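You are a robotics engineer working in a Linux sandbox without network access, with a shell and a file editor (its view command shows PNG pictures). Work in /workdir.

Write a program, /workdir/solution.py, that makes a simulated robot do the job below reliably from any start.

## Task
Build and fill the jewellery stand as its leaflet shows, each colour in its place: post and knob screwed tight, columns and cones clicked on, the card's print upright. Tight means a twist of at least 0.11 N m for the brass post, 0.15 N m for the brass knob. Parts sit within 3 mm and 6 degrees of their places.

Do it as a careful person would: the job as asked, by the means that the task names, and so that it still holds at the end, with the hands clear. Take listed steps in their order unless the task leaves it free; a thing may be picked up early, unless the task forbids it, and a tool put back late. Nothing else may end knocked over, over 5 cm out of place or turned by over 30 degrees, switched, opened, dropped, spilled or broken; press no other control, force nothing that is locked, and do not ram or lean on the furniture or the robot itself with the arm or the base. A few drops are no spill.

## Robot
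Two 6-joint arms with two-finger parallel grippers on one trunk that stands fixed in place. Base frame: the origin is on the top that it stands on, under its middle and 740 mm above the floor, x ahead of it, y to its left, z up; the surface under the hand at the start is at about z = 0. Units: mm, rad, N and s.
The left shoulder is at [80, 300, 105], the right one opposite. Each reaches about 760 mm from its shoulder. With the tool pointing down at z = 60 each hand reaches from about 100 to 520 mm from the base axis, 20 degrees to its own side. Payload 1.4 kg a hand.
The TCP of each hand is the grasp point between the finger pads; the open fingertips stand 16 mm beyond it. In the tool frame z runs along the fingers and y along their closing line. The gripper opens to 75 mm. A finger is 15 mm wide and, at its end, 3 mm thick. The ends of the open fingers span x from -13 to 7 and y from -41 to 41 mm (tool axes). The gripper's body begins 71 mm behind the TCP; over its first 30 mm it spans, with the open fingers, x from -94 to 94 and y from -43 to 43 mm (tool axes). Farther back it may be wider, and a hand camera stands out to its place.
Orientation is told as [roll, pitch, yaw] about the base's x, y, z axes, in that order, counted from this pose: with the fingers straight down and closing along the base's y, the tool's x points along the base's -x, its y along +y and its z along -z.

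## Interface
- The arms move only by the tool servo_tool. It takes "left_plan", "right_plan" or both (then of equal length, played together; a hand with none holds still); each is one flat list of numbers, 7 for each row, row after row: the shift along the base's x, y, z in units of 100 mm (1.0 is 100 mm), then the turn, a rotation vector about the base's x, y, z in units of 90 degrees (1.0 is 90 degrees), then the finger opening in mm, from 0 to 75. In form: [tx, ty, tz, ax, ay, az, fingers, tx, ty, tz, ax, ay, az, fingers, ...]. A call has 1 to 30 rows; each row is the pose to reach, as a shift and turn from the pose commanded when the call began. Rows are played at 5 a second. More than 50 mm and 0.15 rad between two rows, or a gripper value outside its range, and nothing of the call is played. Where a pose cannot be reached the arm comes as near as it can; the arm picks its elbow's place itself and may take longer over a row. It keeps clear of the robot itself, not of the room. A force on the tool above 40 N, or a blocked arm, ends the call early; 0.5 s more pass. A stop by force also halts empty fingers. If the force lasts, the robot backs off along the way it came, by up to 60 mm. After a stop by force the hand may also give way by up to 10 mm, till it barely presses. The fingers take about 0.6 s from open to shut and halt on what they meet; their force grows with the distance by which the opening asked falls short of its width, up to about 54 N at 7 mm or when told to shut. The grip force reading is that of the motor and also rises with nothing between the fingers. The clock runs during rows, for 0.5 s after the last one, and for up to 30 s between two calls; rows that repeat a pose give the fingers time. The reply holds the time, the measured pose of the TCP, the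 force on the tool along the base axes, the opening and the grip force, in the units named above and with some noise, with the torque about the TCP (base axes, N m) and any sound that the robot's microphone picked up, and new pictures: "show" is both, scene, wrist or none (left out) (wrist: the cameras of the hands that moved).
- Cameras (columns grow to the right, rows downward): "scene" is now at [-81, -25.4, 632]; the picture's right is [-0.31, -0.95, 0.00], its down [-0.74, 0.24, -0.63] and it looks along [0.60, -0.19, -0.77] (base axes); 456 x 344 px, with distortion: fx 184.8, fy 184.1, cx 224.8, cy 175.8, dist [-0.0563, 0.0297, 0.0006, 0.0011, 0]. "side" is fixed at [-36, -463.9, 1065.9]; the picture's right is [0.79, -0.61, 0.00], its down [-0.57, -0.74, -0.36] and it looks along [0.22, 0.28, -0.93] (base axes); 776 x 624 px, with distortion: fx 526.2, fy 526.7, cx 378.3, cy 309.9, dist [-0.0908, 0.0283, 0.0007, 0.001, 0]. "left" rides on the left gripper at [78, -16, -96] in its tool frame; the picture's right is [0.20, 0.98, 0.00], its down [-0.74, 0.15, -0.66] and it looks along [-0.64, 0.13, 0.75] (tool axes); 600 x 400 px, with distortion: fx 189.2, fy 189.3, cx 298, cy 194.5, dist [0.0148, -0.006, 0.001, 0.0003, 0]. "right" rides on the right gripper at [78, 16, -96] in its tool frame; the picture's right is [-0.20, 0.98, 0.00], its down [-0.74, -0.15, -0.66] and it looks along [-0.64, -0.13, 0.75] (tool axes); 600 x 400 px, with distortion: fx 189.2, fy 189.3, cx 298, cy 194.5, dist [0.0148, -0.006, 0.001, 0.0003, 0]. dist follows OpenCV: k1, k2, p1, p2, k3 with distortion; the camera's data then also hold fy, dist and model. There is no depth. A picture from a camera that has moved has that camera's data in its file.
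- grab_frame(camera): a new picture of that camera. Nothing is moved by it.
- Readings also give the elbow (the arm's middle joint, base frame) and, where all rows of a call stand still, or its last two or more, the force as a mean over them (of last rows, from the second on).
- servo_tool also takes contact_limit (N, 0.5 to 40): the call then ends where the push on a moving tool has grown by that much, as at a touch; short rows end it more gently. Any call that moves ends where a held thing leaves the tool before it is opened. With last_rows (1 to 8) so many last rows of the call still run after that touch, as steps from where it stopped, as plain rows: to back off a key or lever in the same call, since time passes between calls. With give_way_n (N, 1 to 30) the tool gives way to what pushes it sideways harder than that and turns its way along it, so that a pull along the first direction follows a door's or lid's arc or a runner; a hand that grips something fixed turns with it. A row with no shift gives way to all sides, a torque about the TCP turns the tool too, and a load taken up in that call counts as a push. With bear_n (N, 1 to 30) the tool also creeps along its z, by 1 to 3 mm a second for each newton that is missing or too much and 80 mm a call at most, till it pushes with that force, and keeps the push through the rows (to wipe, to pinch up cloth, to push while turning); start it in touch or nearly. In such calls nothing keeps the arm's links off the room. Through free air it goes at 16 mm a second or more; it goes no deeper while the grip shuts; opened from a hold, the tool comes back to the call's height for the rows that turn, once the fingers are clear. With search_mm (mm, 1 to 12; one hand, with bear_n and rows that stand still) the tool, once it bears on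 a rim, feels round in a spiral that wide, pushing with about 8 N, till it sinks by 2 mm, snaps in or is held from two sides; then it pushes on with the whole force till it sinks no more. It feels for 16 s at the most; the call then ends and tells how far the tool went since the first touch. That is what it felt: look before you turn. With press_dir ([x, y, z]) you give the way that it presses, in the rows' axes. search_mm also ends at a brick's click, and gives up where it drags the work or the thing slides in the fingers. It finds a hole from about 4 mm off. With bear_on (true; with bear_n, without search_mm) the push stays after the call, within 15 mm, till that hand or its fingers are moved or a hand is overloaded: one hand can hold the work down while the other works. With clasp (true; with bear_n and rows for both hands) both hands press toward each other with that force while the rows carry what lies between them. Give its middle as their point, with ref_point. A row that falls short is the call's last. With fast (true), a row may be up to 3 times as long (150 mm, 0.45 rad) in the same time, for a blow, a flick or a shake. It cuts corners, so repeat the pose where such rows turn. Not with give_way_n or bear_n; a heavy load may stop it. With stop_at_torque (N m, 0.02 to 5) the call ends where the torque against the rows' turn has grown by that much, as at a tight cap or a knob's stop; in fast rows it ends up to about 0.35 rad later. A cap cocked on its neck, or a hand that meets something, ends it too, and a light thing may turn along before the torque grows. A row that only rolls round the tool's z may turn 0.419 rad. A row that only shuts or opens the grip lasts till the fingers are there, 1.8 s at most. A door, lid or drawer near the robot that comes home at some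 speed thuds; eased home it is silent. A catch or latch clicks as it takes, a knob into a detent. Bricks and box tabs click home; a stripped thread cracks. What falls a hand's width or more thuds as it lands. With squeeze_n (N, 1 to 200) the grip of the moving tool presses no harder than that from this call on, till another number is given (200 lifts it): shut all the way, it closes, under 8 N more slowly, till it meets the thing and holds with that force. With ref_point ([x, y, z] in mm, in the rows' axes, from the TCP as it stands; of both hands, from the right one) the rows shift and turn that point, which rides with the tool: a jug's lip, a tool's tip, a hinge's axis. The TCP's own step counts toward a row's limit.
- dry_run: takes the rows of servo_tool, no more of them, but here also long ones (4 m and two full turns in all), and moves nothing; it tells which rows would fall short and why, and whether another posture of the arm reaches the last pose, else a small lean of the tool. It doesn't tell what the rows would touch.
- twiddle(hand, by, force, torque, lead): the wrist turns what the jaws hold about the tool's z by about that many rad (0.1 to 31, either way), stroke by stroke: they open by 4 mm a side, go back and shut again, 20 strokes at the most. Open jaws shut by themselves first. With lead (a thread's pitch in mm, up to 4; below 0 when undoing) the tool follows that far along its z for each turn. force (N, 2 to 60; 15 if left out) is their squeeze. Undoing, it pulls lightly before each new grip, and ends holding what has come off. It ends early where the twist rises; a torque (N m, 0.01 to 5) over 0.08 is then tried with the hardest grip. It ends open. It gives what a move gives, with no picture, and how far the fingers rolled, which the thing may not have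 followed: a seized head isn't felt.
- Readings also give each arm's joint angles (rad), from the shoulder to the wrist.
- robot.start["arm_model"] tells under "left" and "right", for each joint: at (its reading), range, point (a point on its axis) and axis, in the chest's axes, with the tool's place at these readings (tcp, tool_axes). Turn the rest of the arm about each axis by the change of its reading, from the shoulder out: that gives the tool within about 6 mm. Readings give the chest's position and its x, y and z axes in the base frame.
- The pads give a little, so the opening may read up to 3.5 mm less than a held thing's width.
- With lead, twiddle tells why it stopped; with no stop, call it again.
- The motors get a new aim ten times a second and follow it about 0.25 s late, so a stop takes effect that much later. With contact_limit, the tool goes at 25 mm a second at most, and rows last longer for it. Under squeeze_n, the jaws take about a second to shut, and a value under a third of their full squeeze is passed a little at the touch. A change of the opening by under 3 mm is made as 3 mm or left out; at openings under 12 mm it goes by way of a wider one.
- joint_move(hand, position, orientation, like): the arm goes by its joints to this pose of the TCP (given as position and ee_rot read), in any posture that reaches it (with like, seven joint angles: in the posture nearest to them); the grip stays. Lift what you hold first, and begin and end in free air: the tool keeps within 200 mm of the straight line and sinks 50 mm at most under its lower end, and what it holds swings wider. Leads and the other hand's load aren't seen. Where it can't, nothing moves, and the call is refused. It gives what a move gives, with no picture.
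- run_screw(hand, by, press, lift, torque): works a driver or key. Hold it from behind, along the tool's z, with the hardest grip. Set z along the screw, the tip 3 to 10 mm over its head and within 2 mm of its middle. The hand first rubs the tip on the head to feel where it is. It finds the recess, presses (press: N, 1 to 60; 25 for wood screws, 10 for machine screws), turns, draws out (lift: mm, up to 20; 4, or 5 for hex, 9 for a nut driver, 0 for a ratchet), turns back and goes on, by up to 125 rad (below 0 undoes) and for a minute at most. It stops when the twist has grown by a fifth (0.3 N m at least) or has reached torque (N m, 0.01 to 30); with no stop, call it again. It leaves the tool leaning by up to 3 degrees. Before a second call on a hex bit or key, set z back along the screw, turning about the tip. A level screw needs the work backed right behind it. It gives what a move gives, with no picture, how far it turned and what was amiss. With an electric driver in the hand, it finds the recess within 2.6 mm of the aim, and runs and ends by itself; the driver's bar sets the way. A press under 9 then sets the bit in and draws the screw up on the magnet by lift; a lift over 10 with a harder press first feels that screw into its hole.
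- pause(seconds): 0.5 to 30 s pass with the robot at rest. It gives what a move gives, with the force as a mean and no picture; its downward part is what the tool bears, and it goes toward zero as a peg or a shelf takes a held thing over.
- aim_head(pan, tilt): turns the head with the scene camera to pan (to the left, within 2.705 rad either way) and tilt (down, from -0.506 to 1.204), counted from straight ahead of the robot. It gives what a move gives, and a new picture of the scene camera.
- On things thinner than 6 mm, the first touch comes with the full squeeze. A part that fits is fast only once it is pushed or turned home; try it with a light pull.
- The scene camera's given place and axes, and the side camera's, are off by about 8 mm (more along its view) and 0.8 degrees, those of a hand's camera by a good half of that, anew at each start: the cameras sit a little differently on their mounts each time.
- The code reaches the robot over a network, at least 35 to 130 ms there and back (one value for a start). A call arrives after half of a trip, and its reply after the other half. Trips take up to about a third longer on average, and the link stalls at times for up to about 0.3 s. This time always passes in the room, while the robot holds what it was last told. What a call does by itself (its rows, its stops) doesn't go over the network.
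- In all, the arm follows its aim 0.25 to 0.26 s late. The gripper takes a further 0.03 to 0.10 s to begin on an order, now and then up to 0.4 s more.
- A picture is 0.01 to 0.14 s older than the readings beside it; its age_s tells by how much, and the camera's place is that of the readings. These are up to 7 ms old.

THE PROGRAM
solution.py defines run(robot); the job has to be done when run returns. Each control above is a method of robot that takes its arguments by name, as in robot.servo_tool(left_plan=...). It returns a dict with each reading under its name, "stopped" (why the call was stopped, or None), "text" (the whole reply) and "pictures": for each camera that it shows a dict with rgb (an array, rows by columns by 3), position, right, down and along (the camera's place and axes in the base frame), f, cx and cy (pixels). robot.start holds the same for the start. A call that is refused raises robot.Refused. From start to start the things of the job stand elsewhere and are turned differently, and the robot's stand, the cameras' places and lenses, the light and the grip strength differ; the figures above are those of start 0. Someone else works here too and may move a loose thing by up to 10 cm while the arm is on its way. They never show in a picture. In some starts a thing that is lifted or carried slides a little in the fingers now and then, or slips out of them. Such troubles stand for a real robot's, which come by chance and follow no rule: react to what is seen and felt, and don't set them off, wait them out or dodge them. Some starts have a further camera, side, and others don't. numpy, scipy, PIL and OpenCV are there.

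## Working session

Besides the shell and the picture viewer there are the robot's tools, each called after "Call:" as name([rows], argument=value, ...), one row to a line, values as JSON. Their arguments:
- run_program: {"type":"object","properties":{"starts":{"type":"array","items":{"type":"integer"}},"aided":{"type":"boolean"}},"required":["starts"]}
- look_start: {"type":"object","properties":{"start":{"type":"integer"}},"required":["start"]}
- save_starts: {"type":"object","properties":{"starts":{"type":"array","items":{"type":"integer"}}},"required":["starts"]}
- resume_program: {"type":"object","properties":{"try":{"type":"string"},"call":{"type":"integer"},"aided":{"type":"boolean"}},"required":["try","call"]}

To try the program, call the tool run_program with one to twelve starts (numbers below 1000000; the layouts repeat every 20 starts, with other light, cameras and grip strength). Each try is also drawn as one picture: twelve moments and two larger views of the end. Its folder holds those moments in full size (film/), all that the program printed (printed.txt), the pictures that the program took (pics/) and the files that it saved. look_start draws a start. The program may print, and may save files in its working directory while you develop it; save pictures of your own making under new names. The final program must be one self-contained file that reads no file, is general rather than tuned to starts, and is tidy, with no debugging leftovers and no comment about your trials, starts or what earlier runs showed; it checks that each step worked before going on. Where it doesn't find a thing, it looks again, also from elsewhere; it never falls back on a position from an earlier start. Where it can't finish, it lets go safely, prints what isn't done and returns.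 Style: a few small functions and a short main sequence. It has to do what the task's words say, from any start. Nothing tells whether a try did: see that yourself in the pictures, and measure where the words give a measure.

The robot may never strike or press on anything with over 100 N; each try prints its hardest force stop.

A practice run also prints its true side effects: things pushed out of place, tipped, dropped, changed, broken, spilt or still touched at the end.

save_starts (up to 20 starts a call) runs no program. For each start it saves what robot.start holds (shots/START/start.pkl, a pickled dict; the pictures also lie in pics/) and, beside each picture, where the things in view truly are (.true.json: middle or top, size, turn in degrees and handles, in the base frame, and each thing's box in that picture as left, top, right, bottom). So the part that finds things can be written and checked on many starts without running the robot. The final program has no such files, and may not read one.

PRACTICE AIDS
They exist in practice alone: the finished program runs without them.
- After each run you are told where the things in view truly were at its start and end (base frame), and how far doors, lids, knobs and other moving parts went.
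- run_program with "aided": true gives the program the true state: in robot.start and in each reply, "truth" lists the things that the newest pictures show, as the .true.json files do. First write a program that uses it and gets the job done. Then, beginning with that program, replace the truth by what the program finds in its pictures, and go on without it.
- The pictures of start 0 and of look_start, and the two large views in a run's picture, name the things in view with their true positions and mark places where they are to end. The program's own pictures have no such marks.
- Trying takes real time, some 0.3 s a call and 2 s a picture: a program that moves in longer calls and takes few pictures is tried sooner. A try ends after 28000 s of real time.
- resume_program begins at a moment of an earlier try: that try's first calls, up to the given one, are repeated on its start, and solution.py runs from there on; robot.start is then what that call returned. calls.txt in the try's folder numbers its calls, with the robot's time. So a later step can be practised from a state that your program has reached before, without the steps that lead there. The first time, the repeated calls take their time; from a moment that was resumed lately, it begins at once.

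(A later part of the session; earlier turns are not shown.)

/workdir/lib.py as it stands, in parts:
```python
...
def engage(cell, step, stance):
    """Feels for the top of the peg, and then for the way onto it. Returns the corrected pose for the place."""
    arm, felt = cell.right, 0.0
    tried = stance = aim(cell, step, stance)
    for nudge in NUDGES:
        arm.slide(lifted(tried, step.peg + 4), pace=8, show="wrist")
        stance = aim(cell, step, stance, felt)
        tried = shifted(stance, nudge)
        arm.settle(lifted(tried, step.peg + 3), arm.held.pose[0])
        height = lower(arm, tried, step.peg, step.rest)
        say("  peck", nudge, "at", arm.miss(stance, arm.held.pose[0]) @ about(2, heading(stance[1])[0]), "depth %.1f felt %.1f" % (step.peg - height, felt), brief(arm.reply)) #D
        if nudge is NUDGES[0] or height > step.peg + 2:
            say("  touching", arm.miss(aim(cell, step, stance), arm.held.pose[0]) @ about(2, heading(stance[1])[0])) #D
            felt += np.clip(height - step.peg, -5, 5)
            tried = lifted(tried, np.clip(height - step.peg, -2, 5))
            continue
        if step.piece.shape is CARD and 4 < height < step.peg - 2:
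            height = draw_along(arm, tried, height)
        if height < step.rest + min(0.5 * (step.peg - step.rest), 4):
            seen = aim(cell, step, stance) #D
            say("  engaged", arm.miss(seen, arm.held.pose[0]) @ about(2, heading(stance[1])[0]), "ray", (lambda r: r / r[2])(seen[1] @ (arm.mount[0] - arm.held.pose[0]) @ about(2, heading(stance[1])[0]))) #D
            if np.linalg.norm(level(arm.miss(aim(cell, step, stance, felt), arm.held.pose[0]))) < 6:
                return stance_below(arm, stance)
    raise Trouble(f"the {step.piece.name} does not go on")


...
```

Call:
run_program(starts=[0,1,2,3,4,10,14,15,16,17,18,19], aided=true)

```text
start 0: the program ran to its end; ended at 2057 s after 1184 calls; force stops 0; side effects: none; picture: runs/017_start0/film.png
truly, at the start (base frame, mm): marble base middle [284.0, -228.0, 19.0], turned -83.0 degrees; red bangle middle [440.0, -31.0, 8.0], turned -179.0 degrees; yellow bangle middle [246.0, -14.0, 8.0], turned 174.0 degrees; green bangle middle [348.0, 115.0, 8.0], turned -167.0 degrees; blue bangle middle [155.0, 117.0, 8.0], turned 171.0 degrees; white bangle middle [536.0, 25.0, 8.0], turned 177.0 degrees; purple bangle middle [351.0, 21.0, 8.0], turned 177.0 degrees; gold ring middle [272.0, 124.0, 5.0], turned 162.0 degrees; pink ring middle [446.0, 106.0, 5.0], turned 150.0 degrees; teal ring middle [152.0, 208.0, 5.0], turned -168.0 degrees; trinket dish middle [305.0, -525.0, 8.0], turned -170.0 degrees; price card middle [164.0, -647.0, 31.0], turned -117.0 degrees; bangle column middle [446.0, -439.0, 41.0], turned -54.0 degrees; bangle column middle [391.0, -604.0, 41.0], turned -88.0 degrees; ring cone middle [155.0, -427.0, 22.0], turned -103.0 degrees; ring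 cone middle [311.0, -429.0, 22.0], turned -114.0 degrees
truly, at the end (base frame, mm): marble base middle [284.0, -228.0, 19.0], turned -83.0 degrees; red bangle middle [305.0, -121.0, 26.0], turned -149.0 degrees; yellow bangle middle [308.0, -123.0, 42.0], turned 174.0 degrees; green bangle middle [306.0, -125.0, 58.0], turned 147.0 degrees; blue bangle middle [332.0, -322.0, 26.0], turned 67.0 degrees; white bangle middle [334.0, -323.0, 42.0], turned 27.0 degrees; purple bangle middle [333.0, -323.0, 58.0], turned 102.0 degrees; gold ring middle [221.0, -124.0, 35.0], turned 115.0 degrees; pink ring middle [230.0, -180.0, 35.0], turned 105.0 degrees; teal ring middle [236.0, -232.0, 35.0], turned 117.0 degrees; trinket dish middle [323.0, -223.0, 116.0], turned -110.0 degrees; price card middle [242.0, -328.0, 41.0], turned -83.0 degrees; bangle column middle [332.0, -322.0, 59.0], turned -69.0 degrees; bangle column middle [306.0, -124.0, 59.0], turned 16.0 degrees; ring cone middle [235.0, -234.0, 40.0], turned 61.0 degrees; ring cone middle [228.0, -180.0, 40.0], turned 7.0 degrees

start 1: the program ran to its end; ended at 2170 s after 1242 calls; force stops 0; side effects: none; picture: runs/017_start1/film.png
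truly, at the start (base frame, mm): marble base middle [306.0, -234.0, 19.0], turned -99.0 degrees; red bangle middle [435.0, 6.0, 8.0], turned 177.0 degrees; yellow bangle middle [249.0, 8.0, 8.0], turned -176.0 degrees; green bangle middle [351.0, 113.0, 8.0], turned -170.0 degrees; blue bangle middle [251.0, 119.0, 8.0], turned 172.0 degrees; white bangle middle [454.0, 155.0, 8.0], turned -179.0 degrees; purple bangle middle [345.0, 7.0, 8.0], turned -179.0 degrees; gold ring middle [270.0, 233.0, 5.0], turned 166.0 degrees; pink ring middle [491.0, 81.0, 5.0], turned -177.0 degrees; teal ring middle [127.0, 72.0, 5.0], turned -167.0 degrees; trinket dish middle [352.0, -512.0, 8.0], turned -158.0 degrees; price card middle [364.0, -662.0, 31.0], turned -85.0 degrees; bangle column middle [447.0, -445.0, 41.0], turned -105.0 degrees; bangle column middle [473.0, -536.0, 41.0], turned -85.0 degrees; ring cone middle [166.0, -424.0, 22.0], turned -104.0 degrees; ring cone middle [297.0, -431.0, 22.0], turned -101.0 degrees
truly, at the end (base frame, mm): marble base middle [306.0, -234.0, 19.0], turned -99.0 degrees; red bangle middle [357.0, -140.0, 26.0], turned 102.0 degrees; yellow bangle middle [354.0, -141.0, 42.0], turned 169.0 degrees; green bangle middle [357.0, -142.0, 58.0], turned 115.0 degrees; blue bangle middle [321.0, -337.0, 26.0], turned 22.0 degrees; white bangle middle [324.0, -338.0, 42.0], turned 1.0 degrees; purple bangle middle [324.0, -339.0, 58.0], turned 76.0 degrees; gold ring middle [276.0, -118.0, 35.0], turned 94.0 degrees; pink ring middle [266.0, -170.0, 35.0], turned 139.0 degrees; teal ring middle [258.0, -226.0, 35.0], turned -168.0 degrees; trinket dish middle [345.0, -241.0, 116.0], turned -112.0 degrees; price card middle [236.0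, -319.0, 41.0], turned 80.0 degrees; bangle column middle [357.0, -141.0, 59.0], turned -60.0 degrees; bangle column middle [324.0, -338.0, 59.0], turned 19.0 degrees; ring cone middle [274.0, -117.0, 40.0], turned 31.0 degrees; ring cone middle [265.0, -172.0, 40.0], turned 4.0 degrees

start 2: the program ran to its end; ended at 2590 s after 1485 calls; force stops 0; side effects: none; picture: runs/017_start2/film.png
truly, at the start (base frame, mm): marble base middle [328.0, -236.0, 19.0], turned -73.0 degrees; red bangle middle [496.0, 6.0, 8.0], turned 174.0 degrees; yellow bangle middle [207.0, 5.0, 8.0], turned -163.0 degrees; green bangle middle [359.0, 114.0, 8.0], turned -180.0 degrees; blue bangle middle [212.0, 112.0, 8.0], turned 175.0 degrees; white bangle middle [463.0, 116.0, 8.0], turned -159.0 degrees; purple bangle middle [318.0, 5.0, 8.0], turned -166.0 degrees; gold ring middle [297.0, 196.0, 5.0], turned -169.0 degrees; pink ring middle [390.0, 234.0, 5.0], turned -171.0 degrees; teal ring middle [210.0, 230.0, 5.0], turned 180.0 degrees; trinket dish middle [349.0, -510.0, 8.0], turned -162.0 degrees; price card middle [182.0, -661.0, 31.0], turned -53.0 degrees; bangle column middle [438.0, -447.0, 41.0], turned -86.0 degrees; bangle column middle [446.0, -546.0, 41.0], turned -116.0 degrees; ring cone middle [218.0, -448.0, 22.0], turned -101.0 degrees; ring cone middle [305.0, -435.0, 22.0], turned -90.0 degrees
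truly, at the end (base frame, mm): marble base middle [328.0, -236.0, 19.0], turned -73.0 degrees; red bangle middle [332.0, -129.0, 26.0], turned 54.0 degrees; yellow bangle middle [332.0, -131.0, 42.0], turned -132.0 degrees; green bangle middle [333.0, -129.0, 58.0], turned 135.0 degrees; blue bangle middle [388.0, -321.0, 26.0], turned 100.0 degrees; white bangle middle [391.0, -320.0, 42.0], turned -35.0 degrees; purple bangle middle [392.0, -323.0, 58.0], turned 119.0 degrees; gold ring middle [248.0, -146.0, 35.0], turned 129.0 degrees; pink ring middle [264.0, -198.0, 35.0], turned 83.0 degrees; teal ring middle [281.0, -253.0, 35.0], turned -62.0 degrees; trinket dish middle [366.0, -225.0, 116.0], turned -117.0 degrees; price card middle [303.0, -343.0, 41.0], turned -74.0 degrees; bangle column middle [332.0, -130.0, 59.0], turned -11.0 degrees; bangle column middle [390.0, -322.0, 59.0], turned -116.0 degrees; ring cone middle [248.0, -146.0, 40.0], turned 34.0 degrees; ring cone middle [264.0, -198.0, 40.0], turned 60.0 degrees

start 3: the program ran to its end; ended at 791 s after 321 calls; force stops 0; side effects: none; picture: runs/017_start3/film.png
truly, at the start (base frame, mm): marble base middle [329.0, -227.0, 19.0], turned -88.0 degrees; red bangle middle [444.0, 10.0, 8.0], turned 178.0 degrees; yellow bangle middle [166.0, -68.0, 8.0], turned 145.0 degrees; green bangle middle [356.0, 108.0, 8.0], turned -172.0 degrees; blue bangle middle [130.0, 104.0, 8.0], turned 153.0 degrees; white bangle middle [561.0, 68.0, 8.0], turned -172.0 degrees; purple bangle middle [325.0, 5.0, 8.0], turned 150.0 degrees; gold ring middle [315.0, 181.0, 5.0], turned -161.0 degrees; pink ring middle [353.0, 226.0, 5.0], turned -177.0 degrees; teal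 ring middle [232.0, 75.0, 5.0], turned 175.0 degrees; trinket dish middle [363.0, -514.0, 8.0], turned -180.0 degrees; price card middle [342.0, -629.0, 31.0], turned -107.0 degrees; bangle column middle [456.0, -467.0, 41.0], turned -92.0 degrees; bangle column middle [534.0, -518.0, 41.0], turned -55.0 degrees; ring cone middle [202.0, -375.0, 22.0], turned -76.0 degrees; ring cone middle [321.0, -412.0, 22.0], turned -93.0 degrees
truly, at the end (base frame, mm): marble base middle [329.0, -228.0, 19.0], turned -88.0 degrees; red bangle middle [444.0, 10.0, 8.0], turned 178.0 degrees; yellow bangle middle [166.0, -68.0, 8.0], turned 145.0 degrees; green bangle middle [356.0, 108.0, 8.0], turned -172.0 degrees; blue bangle middle [130.0, 104.0, 8.0], turned 153.0 degrees; white bangle middle [561.0, 68.0, 8.0], turned -172.0 degrees; purple bangle middle [325.0, 5.0, 8.0], turned 150.0 degrees; gold ring middle [315.0, 181.0, 5.0], turned -161.0 degrees; pink ring middle [353.0, 226.0, 5.0], turned -177.0 degrees; teal ring middle [232.0, 75.0, 5.0], turned 175.0 degrees; trinket dish middle [368.0, -226.0, 116.0], turned -106.0 degrees; price card middle [341.0, -629.0, 31.0], turned -107.0 degrees; bangle column middle [456.0, -467.0, 41.0], turned -92.0 degrees; bangle column middle [534.0, -518.0, 41.0], turned -55.0 degrees; ring cone middle [202.0, -375.0, 22.0], turned -76.0 degrees; ring cone middle [321.0, -412.0, 22.0], turned -93.0 degrees

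start 4: the program ran to its end; ended at 2384 s after 1400 calls; force stops 0; side effects: none; picture: runs/017_start4/film.png
truly, at the start (base frame, mm): marble base middle [330.0, -241.0, 19.0], turned -80.0 degrees; red bangle middle [486.0, 3.0, 8.0], turned -159.0 degrees; yellow bangle middle [179.0, -26.0, 8.0], turned 177.0 degrees; green bangle middle [350.0, 104.0, 8.0], turned -176.0 degrees; blue bangle middle [252.0, 96.0, 8.0], turned 179.0 degrees; white bangle middle [459.0, 130.0, 8.0], turned 163.0 degrees; purple bangle middle [356.0, -15.0, 8.0], turned 174.0 degrees; gold ring middle [388.0, 233.0, 5.0], turned 164.0 degrees; pink ring middle [328.0, 220.0, 5.0], turned -176.0 degrees; teal ring middle [169.0, 173.0, 5.0], turned -145.0 degrees; trinket dish middle [315.0, -521.0, 8.0], turned 159.0 degrees; price card middle [281.0, -639.0, 31.0], turned -110.0 degrees; bangle column middle [450.0, -445.0, 41.0], turned -90.0 degrees; bangle column middle [431.0, -581.0, 41.0], turned -67.0 degrees; ring cone middle [134.0, -326.0, 22.0], turned -74.0 degrees; ring cone middle [282.0, -435.0, 22.0], turned -91.0 degrees
truly, at the end (base frame, mm): marble base middle [330.0, -241.0, 19.0], turned -80.0 degrees; red bangle middle [349.0, -137.0, 26.0], turned 139.0 degrees; yellow bangle middle [349.0, -136.0, 42.0], turned 177.0 degrees; green bangle middle [347.0, -138.0, 58.0], turned 124.0 degrees; blue bangle middle [379.0, -333.0, 26.0], turned 88.0 degrees; white bangle middle [381.0, -333.0, 42.0], turned 12.0 degrees; purple bangle middle [383.0, -334.0, 58.0], turned 99.0 degrees; gold ring middle [264.0, -140.0, 35.0], turned 88.0 degrees; pink ring middle [272.0, -194.0, 35.0], turned 125.0 degrees; teal ring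 middle [282.0, -250.0, 35.0], turned 95.0 degrees; trinket dish middle [369.0, -234.0, 116.0], turned -139.0 degrees; price card middle [292.0, -344.0, 41.0], turned -80.0 degrees; bangle column middle [348.0, -137.0, 59.0], turned 1.0 degrees; bangle column middle [382.0, -334.0, 59.0], turned 67.0 degrees; ring cone middle [281.0, -250.0, 40.0], turned -29.0 degrees; ring cone middle [262.0, -141.0, 40.0], turned 28.0 degrees

start 10: the program ran to its end; ended at 771 s after 342 calls; force stops 0; side effects: none; picture: runs/017_start10/film.png
truly, at the start (base frame, mm): marble base middle [296.0, -236.0, 19.0], turned -86.0 degrees; red bangle middle [450.0, -35.0, 8.0], turned -176.0 degrees; yellow bangle middle [129.0, -128.0, 8.0], turned -171.0 degrees; green bangle middle [339.0, 106.0, 8.0], turned -171.0 degrees; blue bangle middle [180.0, 87.0, 8.0], turned 157.0 degrees; white bangle middle [505.0, 83.0, 8.0], turned 178.0 degrees; purple bangle middle [287.0, -26.0, 8.0], turned -173.0 degrees; gold ring middle [388.0, 232.0, 5.0], turned 176.0 degrees; pink ring middle [422.0, 92.0, 5.0], turned 157.0 degrees; teal ring middle [182.0, 193.0, 5.0], turned -169.0 degrees; trinket dish middle [215.0, -522.0, 8.0], turned -175.0 degrees; price card middle [208.0, -640.0, 31.0], turned -80.0 degrees; bangle column middle [439.0, -426.0, 41.0], turned -88.0 degrees; bangle column middle [491.0, -517.0, 41.0], turned -80.0 degrees; ring cone middle [116.0, -368.0, 22.0], turned -126.0 degrees; ring cone middle [291.0, -456.0, 22.0], turned -81.0 degrees
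truly, at the end (base frame, mm): marble base middle [296.0, -236.0, 19.0], turned -86.0 degrees; red bangle middle [450.0, -35.0, 8.0], turned -176.0 degrees; yellow bangle middle [129.0, -128.0, 8.0], turned -171.0 degrees; green bangle middle [339.0, 106.0, 8.0], turned -171.0 degrees; blue bangle middle [180.0, 87.0, 8.0], turned 157.0 degrees; white bangle middle [505.0, 83.0, 8.0], turned 178.0 degrees; purple bangle middle [287.0, -26.0, 8.0], turned -173.0 degrees; gold ring middle [388.0, 232.0, 5.0], turned 176.0 degrees; pink ring middle [422.0, 92.0, 5.0], turned 157.0 degrees; teal ring middle [182.0, 193.0, 5.0], turned -169.0 degrees; trinket dish middle [335.0, -234.0, 116.0], turned -101.0 degrees; price card middle [207.0, -640.0, 31.0], turned -80.0 degrees; bangle column middle [439.0, -426.0, 41.0], turned -88.0 degrees; bangle column middle [491.0, -517.0, 41.0], turned -80.0 degrees; ring cone middle [116.0, -368.0, 22.0], turned -126.0 degrees; ring cone middle [291.0, -456.0, 22.0], turned -81.0 degrees

start 14: the program ran to its end; ended at 706 s after 319 calls; force stops 0; side effects: none; picture: runs/017_start14/film.png
truly, at the start (base frame, mm): marble base middle [302.0, -236.0, 19.0], turned -88.0 degrees; red bangle middle [464.0, -4.0, 8.0], turned 179.0 degrees; yellow bangle middle [191.0, -17.0, 8.0], turned -159.0 degrees; green bangle middle [352.0, 95.0, 8.0], turned -170.0 degrees; blue bangle middle [132.0, 103.0, 8.0], turned 163.0 degrees; white bangle middle [467.0, 138.0, 8.0], turned 156.0 degrees; purple bangle middle [341.0, -23.0, 8.0], turned 167.0 degrees; gold ring middle [206.0, 130.0, 5.0], turned -160.0 degrees; pink ring middle [326.0, 192.0, 5.0], turned 158.0 degrees; teal ring middle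 [255.0, 194.0, 5.0], turned 165.0 degrees; trinket dish middle [376.0, -543.0, 8.0], turned 173.0 degrees; price card middle [211.0, -629.0, 31.0], turned -110.0 degrees; bangle column middle [448.0, -422.0, 41.0], turned -66.0 degrees; bangle column middle [476.0, -561.0, 41.0], turned -80.0 degrees; ring cone middle [135.0, -336.0, 22.0], turned -105.0 degrees; ring cone middle [199.0, -425.0, 22.0], turned -99.0 degrees
truly, at the end (base frame, mm): marble base middle [302.0, -236.0, 19.0], turned -88.0 degrees; red bangle middle [464.0, -4.0, 8.0], turned 179.0 degrees; yellow bangle middle [191.0, -17.0, 8.0], turned -159.0 degrees; green bangle middle [352.0, 95.0, 8.0], turned -170.0 degrees; blue bangle middle [132.0, 103.0, 8.0], turned 163.0 degrees; white bangle middle [467.0, 138.0, 8.0], turned 156.0 degrees; purple bangle middle [341.0, -23.0, 8.0], turned 167.0 degrees; gold ring middle [206.0, 130.0, 5.0], turned -160.0 degrees; pink ring middle [326.0, 192.0, 5.0], turned 158.0 degrees; teal ring middle [255.0, 194.0, 5.0], turned 165.0 degrees; trinket dish middle [341.0, -234.0, 116.0], turned -157.0 degrees; price card middle [211.0, -629.0, 31.0], turned -111.0 degrees; bangle column middle [448.0, -422.0, 41.0], turned -66.0 degrees; bangle column middle [476.0, -561.0, 41.0], turned -80.0 degrees; ring cone middle [135.0, -336.0, 22.0], turned -105.0 degrees; ring cone middle [199.0, -425.0, 22.0], turned -99.0 degrees

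start 15: the simulator could not run this start; take another

start 16: the program ran to its end; ended at 756 s after 350 calls; force stops 0; side effects: none; picture: runs/017_start16/film.png
truly, at the start (base frame, mm): marble base middle [309.0, -233.0, 19.0], turned -78.0 degrees; red bangle middle [447.0, 0.0, 8.0], turned 152.0 degrees; yellow bangle middle [205.0, -14.0, 8.0], turned 177.0 degrees; green bangle middle [336.0, 127.0, 8.0], turned 180.0 degrees; blue bangle middle [229.0, 107.0, 8.0], turned -159.0 degrees; white bangle middle [565.0, 19.0, 8.0], turned 177.0 degrees; purple bangle middle [345.0, -4.0, 8.0], turned 171.0 degrees; gold ring middle [414.0, 133.0, 5.0], turned 164.0 degrees; pink ring middle [427.0, 192.0, 5.0], turned 178.0 degrees; teal ring middle [233.0, 189.0, 5.0], turned -178.0 degrees; trinket dish middle [288.0, -515.0, 8.0], turned 149.0 degrees; price card middle [326.0, -661.0, 31.0], turned -95.0 degrees; bangle column middle [467.0, -407.0, 41.0], turned -91.0 degrees; bangle column middle [422.0, -536.0, 41.0], turned -112.0 degrees; ring cone middle [145.0, -334.0, 22.0], turned -69.0 degrees; ring cone middle [293.0, -433.0, 22.0], turned -106.0 degrees
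truly, at the end (base frame, mm): marble base middle [309.0, -233.0, 19.0], turned -78.0 degrees; red bangle middle [447.0, 0.0, 8.0], turned 152.0 degrees; yellow bangle middle [205.0, -14.0, 8.0], turned 177.0 degrees; green bangle middle [336.0, 127.0, 8.0], turned 180.0 degrees; blue bangle middle [229.0, 107.0, 8.0], turned -159.0 degrees; white bangle middle [565.0, 19.0, 8.0], turned 177.0 degrees; purple bangle middle [345.0, -4.0, 8.0], turned 171.0 degrees; gold ring middle [414.0, 133.0, 5.0], turned 164.0 degrees; pink ring middle [427.0, 192.0, 5.0], turned 178.0 degrees; teal ring middle [233.0, 189.0, 5.0], turned -178.0 degrees; trinket dish middle [348.0, -226.0, 116.0], turned -151.0 degrees; price card middle [325.0, -660.0, 31.0], turned -95.0 degrees; bangle column middle [467.0, -407.0, 41.0], turned -91.0 degrees; bangle column middle [422.0, -536.0, 41.0], turned -112.0 degrees; ring cone middle [145.0, -334.0, 22.0], turned -69.0 degrees; ring cone middle [293.0, -433.0, 22.0], turned -106.0 degrees

start 17: the program ran to its end; ended at 2045 s after 1139 calls; force stops 0; side effects: none; picture: runs/017_start17/film.png
truly, at the start (base frame, mm): marble base middle [264.0, -248.0, 19.0], turned -95.0 degrees; red bangle middle [447.0, -59.0, 8.0], turned 165.0 degrees; yellow bangle middle [169.0, -6.0, 8.0], turned -156.0 degrees; green bangle middle [339.0, 123.0, 8.0], turned 173.0 degrees; blue bangle middle [225.0, 116.0, 8.0], turned -174.0 degrees; white bangle middle [494.0, 123.0, 8.0], turned 171.0 degrees; purple bangle middle [341.0, -19.0, 8.0], turned 158.0 degrees; gold ring middle [290.0, 233.0, 5.0], turned -164.0 degrees; pink ring middle [409.0, 217.0, 5.0], turned 179.0 degrees; teal ring middle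 [155.0, 114.0, 5.0], turned -147.0 degrees; trinket dish middle [305.0, -525.0, 8.0], turned -156.0 degrees; price card middle [236.0, -662.0, 31.0], turned -69.0 degrees; bangle column middle [456.0, -391.0, 41.0], turned -121.0 degrees; bangle column middle [422.0, -518.0, 41.0], turned -69.0 degrees; ring cone middle [254.0, -442.0, 22.0], turned -97.0 degrees; ring cone middle [329.0, -438.0, 22.0], turned -90.0 degrees
truly, at the end (base frame, mm): marble base middle [264.0, -248.0, 19.0], turned -95.0 degrees; red bangle middle [304.0, -152.0, 26.0], turned 180.0 degrees; yellow bangle middle [308.0, -150.0, 42.0], turned -171.0 degrees; green bangle middle [308.0, -152.0, 58.0], turned 98.0 degrees; blue bangle middle [291.0, -349.0, 26.0], turned 36.0 degrees; white bangle middle [290.0, -351.0, 42.0], turned 6.0 degrees; purple bangle middle [291.0, -351.0, 58.0], turned 69.0 degrees; gold ring middle [224.0, -134.0, 35.0], turned 106.0 degrees; pink ring middle [220.0, -189.0, 35.0], turned 130.0 degrees; teal ring middle [216.0, -244.0, 35.0], turned -131.0 degrees; trinket dish middle [303.0, -252.0, 116.0], turned -96.0 degrees; price card middle [202.0, -339.0, 41.0], turned -95.0 degrees; bangle column middle [307.0, -152.0, 59.0], turned -60.0 degrees; bangle column middle [291.0, -351.0, 59.0], turned -68.0 degrees; ring cone middle [223.0, -135.0, 40.0], turned 7.0 degrees; ring cone middle [219.0, -190.0, 40.0], turned 89.0 degrees

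start 18: the program ran to its end; ended at 2375 s after 1411 calls; force stops 0; side effects: none; picture: runs/017_start18/film.png
truly, at the start (base frame, mm): marble base middle [324.0, -242.0, 19.0], turned -81.0 degrees; red bangle middle [453.0, -12.0, 8.0], turned 177.0 degrees; yellow bangle middle [135.0, 0.0, 8.0], turned 151.0 degrees; green bangle middle [336.0, 126.0, 8.0], turned -176.0 degrees; blue bangle middle [158.0, 127.0, 8.0], turned -172.0 degrees; white bangle middle [504.0, 111.0, 8.0], turned -147.0 degrees; purple bangle middle [256.0, 16.0, 8.0], turned 163.0 degrees; gold ring middle [353.0, 234.0, 5.0], turned 171.0 degrees; pink ring middle [406.0, 153.0, 5.0], turned -165.0 degrees; teal ring middle [188.0, 226.0, 5.0], turned -167.0 degrees; trinket dish middle [248.0, -549.0, 8.0], turned -178.0 degrees; price card middle [400.0, -656.0, 31.0], turned -81.0 degrees; bangle column middle [491.0, -465.0, 41.0], turned -94.0 degrees; bangle column middle [456.0, -537.0, 41.0], turned -83.0 degrees; ring cone middle [178.0, -329.0, 22.0], turned -86.0 degrees; ring cone middle [216.0, -440.0, 22.0], turned -110.0 degrees
truly, at the end (base frame, mm): marble base middle [324.0, -242.0, 19.0], turned -81.0 degrees; red bangle middle [342.0, -140.0, 26.0], turned -123.0 degrees; yellow bangle middle [344.0, -136.0, 42.0], turned 137.0 degrees; green bangle middle [343.0, -138.0, 58.0], turned 110.0 degrees; blue bangle middle [374.0, -335.0, 26.0], turned 83.0 degrees; white bangle middle [373.0, -334.0, 42.0], turned 49.0 degrees; purple bangle middle [373.0, -336.0, 58.0], turned 72.0 degrees; gold ring middle [258.0, -139.0, 35.0], turned 80.0 degrees; pink ring middle [268.0, -194.0, 35.0], turned 89.0 degrees; teal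 ring middle [276.0, -249.0, 35.0], turned 45.0 degrees; trinket dish middle [362.0, -236.0, 116.0], turned -118.0 degrees; price card middle [284.0, -343.0, 41.0], turned -81.0 degrees; bangle column middle [314.0, -485.0, 25.0], turned 63.0 degrees; bangle column middle [343.0, -138.0, 59.0], turned 51.0 degrees; ring cone middle [258.0, -141.0, 40.0], turned 35.0 degrees; ring cone middle [266.0, -195.0, 40.0], turned 25.0 degrees

start 19: the simulator could not run this start; take another
```

```bash
cd /workdir; ls runs | grep 017; grep "TROUBLE\|FAILED\|CRASH\|DROPPED\|SLID\|END" runs/017_start*/dbg.txt | sed 's/runs.017_//; s/dbg.txt://; s/TROUBLE Trouble//; s/  */ /g' | cut -c1-120; grep -A14 CRASH runs/017_start3/dbg.txt; tail -3 runs/017_start15/dbg.txt runs/017_start19/dbg.txt | cut -c1-200
```

```text
017_start0
017_start1
017_start10
017_start14
017_start15
017_start16
017_start17
017_start18
017_start19
017_start2
017_start3
017_start4
start0/('the fingers do not get down beside the blue bangle') t977
start0/('the fingers do not get down beside the white bangle') t1142
start0/('the fingers do not get down beside the purple bangle') t1385
start0/END [] t2057 cpu 162
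start1/('the knob is not where it was') t458
start1/('the yellow bangle is not on its place') t1255
start1/ held [29] [44] [ 0.8 -0.3 -0.1 1.5 -25.8 0.2] SLID [39] [ 2.6 -0.3 -2.2 -0.4 -87.7 0.5] w 22.3
start1/END [] t2170 cpu 170
start10/('a pose is out of reach') t766
start10/('a pose is out of reach') t768
start10/('a pose is out of reach') t769
start10/('a pose is out of reach') t770
start10/FAILED knob a pose is out of reach
start10/('a pose is out of reach') t770
start10/('a pose is out of reach') t771
start10/CRASH Traceback (most recent call last):
start10/END ['knob'] t771 cpu 121
start14/('a pose is out of reach') t702
start14/('a pose is out of reach') t703
start14/('a pose is out of reach') t704
start14/('a pose is out of reach') t705
start14/FAILED knob a pose is out of reach
start14/('a pose is out of reach') t705
start14/('a pose is out of reach') t706
start14/CRASH Traceback (most recent call last):
start14/END ['knob'] t706 cpu 120
start16/ held [110] [154] [ 3.2 -0.2 -0.6 18.7 41.9 -12.6] SLID [148] [ 9.4 0.2 -0.1 19. 34.6 -14.4] w 20.7
start16/('a pose is out of reach') t751
start16/('a pose is out of reach') t752
start16/('a pose is out of reach') t753
start16/('a pose is out of reach') t754
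start16/FAILED knob a pose is out of reach
start16/('a pose is out of reach') t754
start16/('a pose is out of reach') t756
start16/CRASH Traceback (most recent call last):
start16/END ['knob'] t756 cpu 124
start17/('the red bangle is not on its place') t951
start17/('the yellow bangle is not on its place') t1134
start17/('the gold ring is not on its place') t1784
start17/('the pink ring is not where it was') t1845
start17/END [] t2045 cpu 171
start18/ held [57] [130] [ 0.2 -0.2 1.9 -1.9 14.9 0.7] SLID [172] [10.4 -0.1 34. -4.6 13.2 1.5] w 47.8
start18/('stopped in row 7 (right hand): the held thing left the tool; the commanded pose is now the measured one') t875
start18/DROPPED column [ 390.2 -341.7 158.8]
start18/('the column is not where it was') t990
start18/('the fingers have not got the column') t1052
start18/('the column does not go on') t1203
start18/FAILED column the column does not go on
start18/('the yellow bangle is not on its place') t1427
start18/('the gold ring is not on its place') t2050
start18/ held [14] [21] [-2.4 0.3 -0.4 -1.6 7.9 -0.3] SLID [63] [ -8.3 0.1 8.8 2.6 438.4 -4.4] w 21.6
start18/END ['column'] t2375 cpu 210
start2/('the red bangle does not go down') t1031
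start2/('the yellow bangle is not on its place') t1311
start2/('the fingers have not got the white bangle') t1405
start2/('the fingers have not got the white bangle') t1440
start2/('the white bangle is not to be found') t1595
start2/('the purple bangle is not on its place') t1936
start2/END [] t2590 cpu 204
start3/('a pose is out of reach') t786
start3/('a pose is out of reach') t787
start3/('a pose is out of reach') t788
start3/('a pose is out of reach') t790
start3/FAILED knob a pose is out of reach
start3/('a pose is out of reach') t790
start3/('a pose is out of reach') t791
start3/CRASH Traceback (most recent call last):
start3/END ['knob'] t791 cpu 122
start4/('the fingers do not get down beside the red bangle') t894
start4/('the red bangle is not on its place') t1016
start4/('the fingers do not get down beside the purple bangle') t1451
start4/('the arm fell short') t1650
start4/('the gold ring is not on its place') t1894
start4/('the gold ring is not on its place') t1948
start4/('the gold ring is not on its place') t2003
start4/('the gold ring is not on its place') t2057
start4/FAILED gold ring the gold ring is not on its place
start4/END ['gold ring'] t2383 cpu 176
CRASH Traceback (most recent call last):
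  File "solution.py", line 1726, in run
    try: persist(cell, assemble, step, attempts=4)
         ~~~~~~~^^^^^^^^^^^^^^^^^^^^^^^^^^^^^^^^^^
  File "solution.py", line 1694, in persist
    raise Trouble(reason)
<run_path>.Trouble: a pose is out of reach

During handling of the above exception, another exception occurred:

Traceback (most recent call last):
  File "solution.py", line 1730, in run
    persist(cell, finish, attempts=2)
    ~~~~~~~^^^^^^^^^^^^^^^^^^^^^^^^^^
  File "solution.py", line 1694, in persisttail: option used in invalid context -- 3
```

```bash
cd /workdir; for n in 15 19; do ls runs/017_start$n; tail -n 2 runs/017_start$n/dbg.txt | cut -c1-200; done; for n in 3 10 14 16; do sed -n '/^pick knob/,/TROUBLE/p' runs/017_start$n/dbg.txt | grep "pick\|reach\|aside\|TROUB\|STOP" | cut -c1-150; done; grep -h "^pick knob\|^aside knob" runs/017_start{0,1,2,4,17,18}/dbg.txt
```

```text
dbg.txt
moves.pkl
pics
printed.txt
solution.py
views.pkl
  found red bangle [457.3 -17.   -2.9] [(84, 0.97, 0), (61, 0.95, 3), (50, 0.78, 3)]
  found blue bangle [131.   93.5   0.1] [(42, 0.81, 0), (41, 0.84, 7)]
dbg.txt
moves.pkl
pics
printed.txt
solution.py
views.pkl
  reach 0 lack 0 [ 200.5 -518.8  215. ] yaw -1.00 lean 0.50 top 217
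  reach 0 lack 0 [249.8 139.2 225.9] yaw -0.77 lean 0.30 top 226
pick knob right [ 241.2 -483.    -2.3] cost 0.7 t455
  reach 0 lack 0 [ 240.4 -482.8   25.6] yaw -0.26 lean 0.20 top 107
  reach 0 lack 0 [ 369.4 -229.   137.2] yaw 0.26 lean 0.21 top 201
  reach 0 lack 0 [ 370.8 -229.3  144.5] yaw 0.26 lean 0.20 top 172
  STOP t766 F[0.6, 0.0, 1.0] M[-0.21, 0.01, -0.22] w24.8 f28 stopped in row 16 (right hand): the torque grew by the amount asked; the commanded pose i
TROUBLE Trouble('a pose is out of reach') t786
pick knob right [ 177.5 -426.2   -2.7] cost 0.0 t396
  reach 1 lack 0 [ 177.3 -425.4   25.2] yaw -1.31 lean 0.20 top 105
  reach 0 lack 0 [ 349.2 -235.8  137.1] yaw 0.26 lean 0.20 top 198
  reach 0 lack 0 [ 349.3 -236.6  144.5] yaw 0.26 lean 0.20 top 171
  STOP t677 F[-0.7, -0.1, 0.2] M[-0.12, -0.03, -0.12] w24.6 f24 stopped in row 17 (right hand): the torque grew by the amount asked; the commanded pos
  STOP t706 F[1.5, 2.4, 2.3] M[0.05, -0.36, -0.25] w24.6 f26 stopped in row 3 (right hand): the torque grew by the amount asked; the commanded pose is
  STOP t723 F[2.6, 1.2, 1.7] M[0.07, -0.22, -0.23] w24.6 f26 stopped in row 3 (right hand): the torque grew by the amount asked; the commanded pose is
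  STOP t751 F[1.8, 1.6, 1.9] M[0.05, -0.27, -0.24] w24.8 f27 stopped in row 3 (right hand): the torque grew by the amount asked; the commanded pose is
TROUBLE Trouble('a pose is out of reach') t766
pick knob right [ 140.1 -518.    -2. ] cost 0.0 t384
  reach 0 lack 0 [ 139.7 -517.4   25.9] yaw -1.05 lean 0.20 top 79
  reach 0 lack 0 [ 347.8 -236.4  137.2] yaw 0.26 lean 0.21 top 201
  reach 0 lack 0 [ 347.8 -237.2  144.5] yaw 0.26 lean 0.20 top 172
  STOP t682 F[-1.1, 1.3, -0.4] M[-0.1, -0.07, -0.14] w24.8 f26 stopped in row 16 (right hand): the torque grew by the amount asked; the commanded pose
TROUBLE Trouble('a pose is out of reach') t702
pick knob right [ 153.8 -500.2   -5.1] cost 0.0 t450
  reach 0 lack 0 [ 153.4 -499.5   22.8] yaw -1.05 lean 0.20 top 81
  reach 0 lack 0 [ 357.6 -226.6  137.7] yaw 0.26 lean 0.20 top 201
  reach 0 lack 0 [ 357.7 -226.8  144.5] yaw 0.26 lean 0.20 top 171
  STOP t732 F[-1.1, -0.4, -0.6] M[-0.12, -0.05, -0.18] w24.7 f26 stopped in row 16 (right hand): the torque grew by the amount asked; the commanded po
TROUBLE Trouble('a pose is out of reach') t751
pick knob right [ 152.7 -481.8   -1.7] cost 0.0 t393
pick knob right [ 239.1 -484.1   -3.3] cost 0.0 t455
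pick knob right [ 187.8 -500.8   -2.4] cost 0.0 t470
pick knob right [ 151.2 -509.8   -2.5] cost 0.0 t405
pick knob right [  95.  -492.2   -2.6] cost 0.0 t416
pick knob right [ 102.2 -463.3   -2.3] cost 0.0 t421
pick knob right [ 144.7 -534.1   -3.6] cost 0.0 t449
```

```bash
cd /workdir; sed -n '/^tighten knob/,/TROUBLE/p' runs/017_start14/dbg.txt | grep -v "gauge" | sed 's/  */ /g; s/\[ /[/g; s/ \]/]/g' | cut -c1-120 | tail -22; sed -n '/^tighten knob/,/^pick col/p' runs/017_start0/dbg.txt | grep "twist\|stroke\|placed\|tighten" | sed 's/  */ /g; s/\[ /[/g; s/ \]/]/g; s/F\[[^]]*\]//' | cut -c1-90 | tail -32;  sed -n '/^tighten knob/,/TROUB/p' runs/017_start10/dbg.txt | grep "twist\|stroke\|placed\|tighten" | sed 's/  */ /g; s/\[ /[/g; s/ \]/]/g; s/F\[[^]]*\]//' | cut -c1-90 | tail -22
```

```text
 placed knob [70] [85] [-0.4 -0.1 2.4 0.3 -4.2 0.]
 settled 0 [0.8 0.5 0.1] [-5.2 0.7 -8.4 6.7 -1.3 -10.]
 stroke [0.2 0.3 -1.] 3.28 t619 F[2.8, 0.9, 2.0] M[0.05, -0.31, 0.1] w24.8 f26 
 placed knob [73] [85] [-0.4 -0. 2. -2.2 -4.8 0.]
 settled 1 [-0.5 -0.9 -0.2] [-2.1 -0.6 -7.3 5.7 -1.6 -2.1]
 stroke [-0.1 1.7 -1.8] 3.28 t642 F[3.4, -0.2, 1.4] M[0.02, -0.23, 0.07] w24.8 f24 
 placed knob [63] [85] [-0.3 0.1 1.5 -3.4 -2.9 0.]
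 settled 1 [-0.2 0.2 0.] [-3. 0.7 -7. 4.4 -0.6 -1.2]
 stroke [-0.4 0.2 -3.1] 3.28 t664 F[3.4, 0.2, -0.6] M[0.09, -0.3, 0.06] w24.8 f26 
 placed knob [69] [85] [-0.4 0.1 0.9 -2.9 -4.2 0.]
 settled 0 [-1.1 -0.1 0.5] [-5.8 1.9 -8.9 5.6 -1.5 -7.1]
 STOP t682 F[-1.1, 1.3, -0.4] M[-0.1, -0.07, -0.14] w24.8 f26 stopped in row 16 (right hand): the torque grew by the amo
 stroke [-0.9 -0.4 0.3] 1.74 t683 F[-0.9, -0.2, -0.3] M[-0.13, -0.05, -0.02] w24.8 f26 
 twist 26 t687 F[-2.0, 0.3, 0.3] M[-0.09, -0.15, 0.22] w24.6 f52 
 twist 25 t689 F[-1.1, 0.3, -0.6] M[-0.06, -0.11, 0.23] w24.6 f53 
 twist 20 t690 F[-1.6, -0.2, 0.0] M[-0.02, -0.07, 0.23] w24.6 f53 
 twist 20 t692 F[-2.3, -0.6, -0.2] M[0.0, -0.09, 0.26] w24.6 f53 
 twist 19 t694 F[-4.1, -0.6, -1.4] M[0.04, -0.12, 0.26] w24.6 f53 
 twist 16 t695 F[-3.1, 0.8, 0.5] M[0.0, -0.15, 0.26] w24.6 f52 
 twist 18 t697 F[-1.7, -0.5, 0.5] M[0.0, -0.08, 0.3] w24.6 f52 
 twist 14 t698 F[-1.9, -0.3, -0.3] M[0.03, -0.11, 0.33] w24.6 f53 
TROUBLE Trouble('a pose is out of reach') t702
 twist 18 t687  M[0.18, -0.02, 0.28] w24.3 f52 
 twist 17 t688  M[0.2, -0.05, 0.25] w24.3 f53 
 twist 14 t690  M[0.19, -0.08, 0.3] w24.3 f53 
 twist 14 t692  M[0.25, -0.03, 0.3] w24.3 f53 
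 twist 9 t693  M[0.27, -0.04, 0.27] w24.3 f53 
 placed knob [77] [84] [-0.4 -0.4 1.2 2.5 -3.5 0.]
 stroke [-0.2 0.3 -1.8] 0.05 t708  M[0.05, -0.18, 0.0] w24.7 f26 
 twist 17 t712  M[-0.11, 0.23, 0.25] w24.3 f53 
 twist 11 t714  M[-0.06, 0.37, 0.27] w24.3 f53 
 twist 10 t716  M[-0.08, 0.36, 0.28] w24.3 f52 
 twist 13 t717  M[-0.12, 0.4, 0.32] w24.3 f53 
 twist 10 t719  M[-0.12, 0.41, 0.3] w24.3 f52 
 twist 11 t720  M[-0.13, 0.38, 0.29] w24.3 f53 
 twist 10 t722  M[-0.1, 0.44, 0.3] w24.3 f52 
 twist 10 t724  M[-0.12, 0.32, 0.27] w24.3 f53 
 placed knob [79] [87] [-0.4 -0.5 1.1 2.1 -4. 0.]
 stroke [0.3 -2.4 -2.7] 0.06 t734  M[0.07, -0.2, 0.07] w24.7 f26 
 twist 23 t738  M[-0.15, 0.29, 0.27] w24.3 f53 
 twist 16 t740  M[-0.22, 0.36, 0.24] w24.3 f52 
 twist 14 t742  M[-0.2, 0.35, 0.24] w24.3 f52 
 twist 12 t743  M[-0.15, 0.3, 0.33] w24.3 f52 
 twist 11 t745  M[-0.12, 0.35, 0.32] w24.3 f52 
 twist 10 t746  M[-0.1, 0.34, 0.37] w24.3 f52 
 twist 10 t748  M[-0.08, 0.36, 0.34] w24.3 f52 
 twist 10 t750  M[-0.16, 0.36, 0.27] w24.3 f53 
 placed knob [70] [87] [-0.2 -0.3 1.3 -1.8 -1.7 0.]
 stroke [0.3 -1.2 -0.3] 0.03 t761  M[0.02, -0.13, 0.06] w24.7 f26 
 twist 25 t765  M[-0.13, 0.45, 0.21] w24.3 f53 
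 twist 17 t767  M[-0.16, 0.48, 0.24] w24.3 f52 
 twist 12 t768  M[-0.15, 0.43, 0.28] w24.3 f52 
 twist 8 t770  M[-0.14, 0.46, 0.33] w24.3 f53 
 placed knob [66] [75] [-0.1 -0.2 1. 1.2 -0.6 0.]
 twist 9 t695  M[0.11, -0.07, 0.27] w24.3 f53 
 placed knob [79] [87] [-0.5 0. 0.7 -3. -4.4 0.]
 stroke [-0.1 -0. -0.4] 0.05 t707  M[0.07, -0.24, 0.02] w24.6 f26 
 twist 13 t712  M[0.0, 0.03, 0.26] w24.3 f53 
 twist 7 t713  M[-0.04, 0.06, 0.28] w24.3 f53 
 placed knob [75] [87] [-0.6 0. 0.5 -3.4 -5.3 0.]
 stroke [0. -0.3 -0.3] 0.04 t724  M[0.04, -0.19, 0.06] w24.6 f27 
 twist 16 t729  M[-0.04, 0.08, 0.35] w24.3 f53 
 twist 9 t731  M[-0.12, 0.23, 0.35] w24.3 f53 
 twist 10 t732  M[-0.16, 0.26, 0.33] w24.3 f54 
 twist 10 t734  M[-0.2, 0.45, 0.34] w24.3 f53 
 twist 10 t736  M[-0.22, 0.53, 0.37] w24.3 f54 
 twist 9 t737  M[-0.17, 0.52, 0.33] w24.3 f54 
 twist 9 t739  M[-0.11, 0.56, 0.29] w24.3 f53 
 twist 9 t741  M[-0.21, 0.52, 0.27] w24.3 f53 
 placed knob [80] [87] [-0.4 0.1 0.5 -4.7 -2.6 0.]
 stroke [0.3 -0.9 -0.9] 0.05 t752  M[0.06, -0.23, 0.01] w24.8 f26 
 twist 14 t757  M[0.03, 0.02, 0.38] w24.6 f53 
 twist 11 t758  M[-0.03, 0.1, 0.39] w24.6 f53 
 twist 10 t760  M[-0.06, 0.14, 0.37] w24.6 f54 
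 twist 8 t762  M[-0.09, 0.24, 0.31] w24.6 f53 
 twist 8 t763  M[-0.09, 0.37, 0.35] w24.6 f54 
```

```bash
cd /workdir; cat > an.py <<'E'
import re,glob,sys,numpy as np
np.set_printoptions(precision=1,suppress=True,linewidth=200)
run=sys.argv[1]; D={}
def arr(l): return [np.array(x.replace(',',' ').split(),float) for x in re.findall(r'\[([-0-9., e]*?)\]',l)]
def add(k,v): D.setdefault(k,[]).append(np.atleast_1d(v))
for f in sorted(glob.glob(f'runs/{run}_start*/dbg.txt')):
    name='';k=0
    for l in open(f):
        w=l.split()
        if not w: continue
        if w[0] in('put','pick'): name=w[1] if w[2] not in('bangle','ring') else w[2]; side='L' if ' left ' in l else 'R'; k=0; full=w[1]
        if w[0]=='peck': k+=1; at=arr(l)[0]; depth=float(w[w.index('depth')+1]); felt=float(w[w.index('felt')+1])
        if w[0]=='touching' and k==1: add('touch '+name,np.r_[arr(l)[0]-at,-depth])
        if w[0]=='engaged': a=arr(l); add('engaged '+name,np.r_[k,at,felt,a[0] if a else 0]); 
        if w[0]=='floor': add('floor '+name+side+(full if full=='white' else ''),float(w[1]))
        if w[0]=='second': add('second',np.r_[arr(l)[0],float(w[w.index('felt')+1])])
for k in sorted(D):
    v=np.array(D[k]); print('%-18s n%2d'%(k,len(v)),v.mean(0),'sd',v.std(0),*(['max',abs(v).max(0)] if v.shape[1]<5 else []))
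E
python3 an.py 017; grep -h "engaged" runs/017_start0/dbg.txt | cut -c1-80
```

```text
engaged card       n 6 [ 3.2  0.2 -0.1 -1.8 -0.8  1.1  0.2 -2.1] sd [1.2 0.5 0.6 0.4 1.2 0.8 0.2 1.1]
engaged column     n11 [ 2.   0.5  0.  -0.4  1.6 -0.2 -0.1  1.5] sd [0.  0.3 0.4 0.3 0.4 0.2 0.4 0.3]
engaged cone       n18 [ 2.7  1.  -0.1 -0.8  2.2 -0.8 -0.   1.6] sd [0.8 1.7 0.7 2.1 2.1 0.7 0.6 1.3]
engaged dish       n10 [ 4.4  2.5  0.2 -2.2  1.9  0.5  0.3  0.2] sd [2.5 0.8 0.3 0.4 0.6 0.6 0.3 0.4]
engaged knob       n10 [ 2.4  1.8  0.2  5.2 -0.3  3.4  0.1  4.7] sd [0.8 0.3 0.5 0.2 0.3 0.6 0.2 0.3]
engaged post       n10 [ 3.2  2.   0.1  1.5  1.   1.2 -0.3  2.6] sd [1.  1.8 0.5 1.8 0.4 0.4 0.1 1.5]
floor bangleL      n13 [2.5] sd [4.7] max [18.5]
floor bangleLwhite n 9 [3.7] sd [5.4] max [15.]
floor bangleR      n34 [3.3] sd [3.6] max [17.7]
floor bangleRwhite n 6 [1.1] sd [0.4] max [1.6]
floor dishR        n10 [0.] sd [0.4] max [0.8]
floor ringL        n16 [-0.1] sd [2.4] max [7.8]
floor ringR        n18 [-0.2] sd [1.9] max [4.8]
second             n41 [ 1.3  0.1 -1.7 -0.1] sd [1.8 0.8 1.7 1.2] max [3.8 1.9 4.  2.4]
touch card         n 6 [-0.5  0.1  0.2 -0.8] sd [0.6 0.2 0.4 1.2] max [1.3 0.3 0.9 2.1]
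touch column       n12 [-0.3 -0.2  0.2  1.1] sd [0.3 0.3 0.2 1.5] max [0.6 0.9 0.7 3.7]
touch cone         n18 [-0.3 -0.2  0.2  1.5] sd [0.4 0.5 0.3 3.5] max [1.1 1.6 0.7 6.4]
touch dish         n10 [ 0.  -0.4  0.   1.9] sd [0.5 0.5 0.4 0.6] max [0.7 1.6 0.8 2.6]
touch knob         n10 [ 0.9 -0.3 -0.4 -0.3] sd [0.4 0.2 0.3 0.3] max [1.7 0.7 0.8 0.7]
touch post         n10 [-0.8 -0.6  0.3  1. ] sd [1.  0.4 0.4 0.4] max [2.8 1.3 1.  1.5]
  engaged [ 1.2 -0.3  2.8] ray [-0.6  0.1  1. ]
  engaged [ 1.   0.  -0.4] ray [-1.   0.2  1. ]
  engaged [2.6 0.1 5. ] ray [-0.9  0.2  1. ]
  engaged [-0.1 -0.4  1.4] ray [-0.8  0.1  1. ]
  engaged [-0.1  0.5  1.6] ray [-0.7  0.1  1. ]
  engaged [-3.2  2.2  6. ] ray [-0.9  0.2  1. ]
  engaged [-1.1 -0.2  1.5] ray [-0.9  0.2  1. ]
  engaged [-1.3 -0.1  1.8] ray [-0.9  0.2  1. ]
  engaged [ 0.4  0.4 -3.5] ray [-0.8  0.2  1. ]
```

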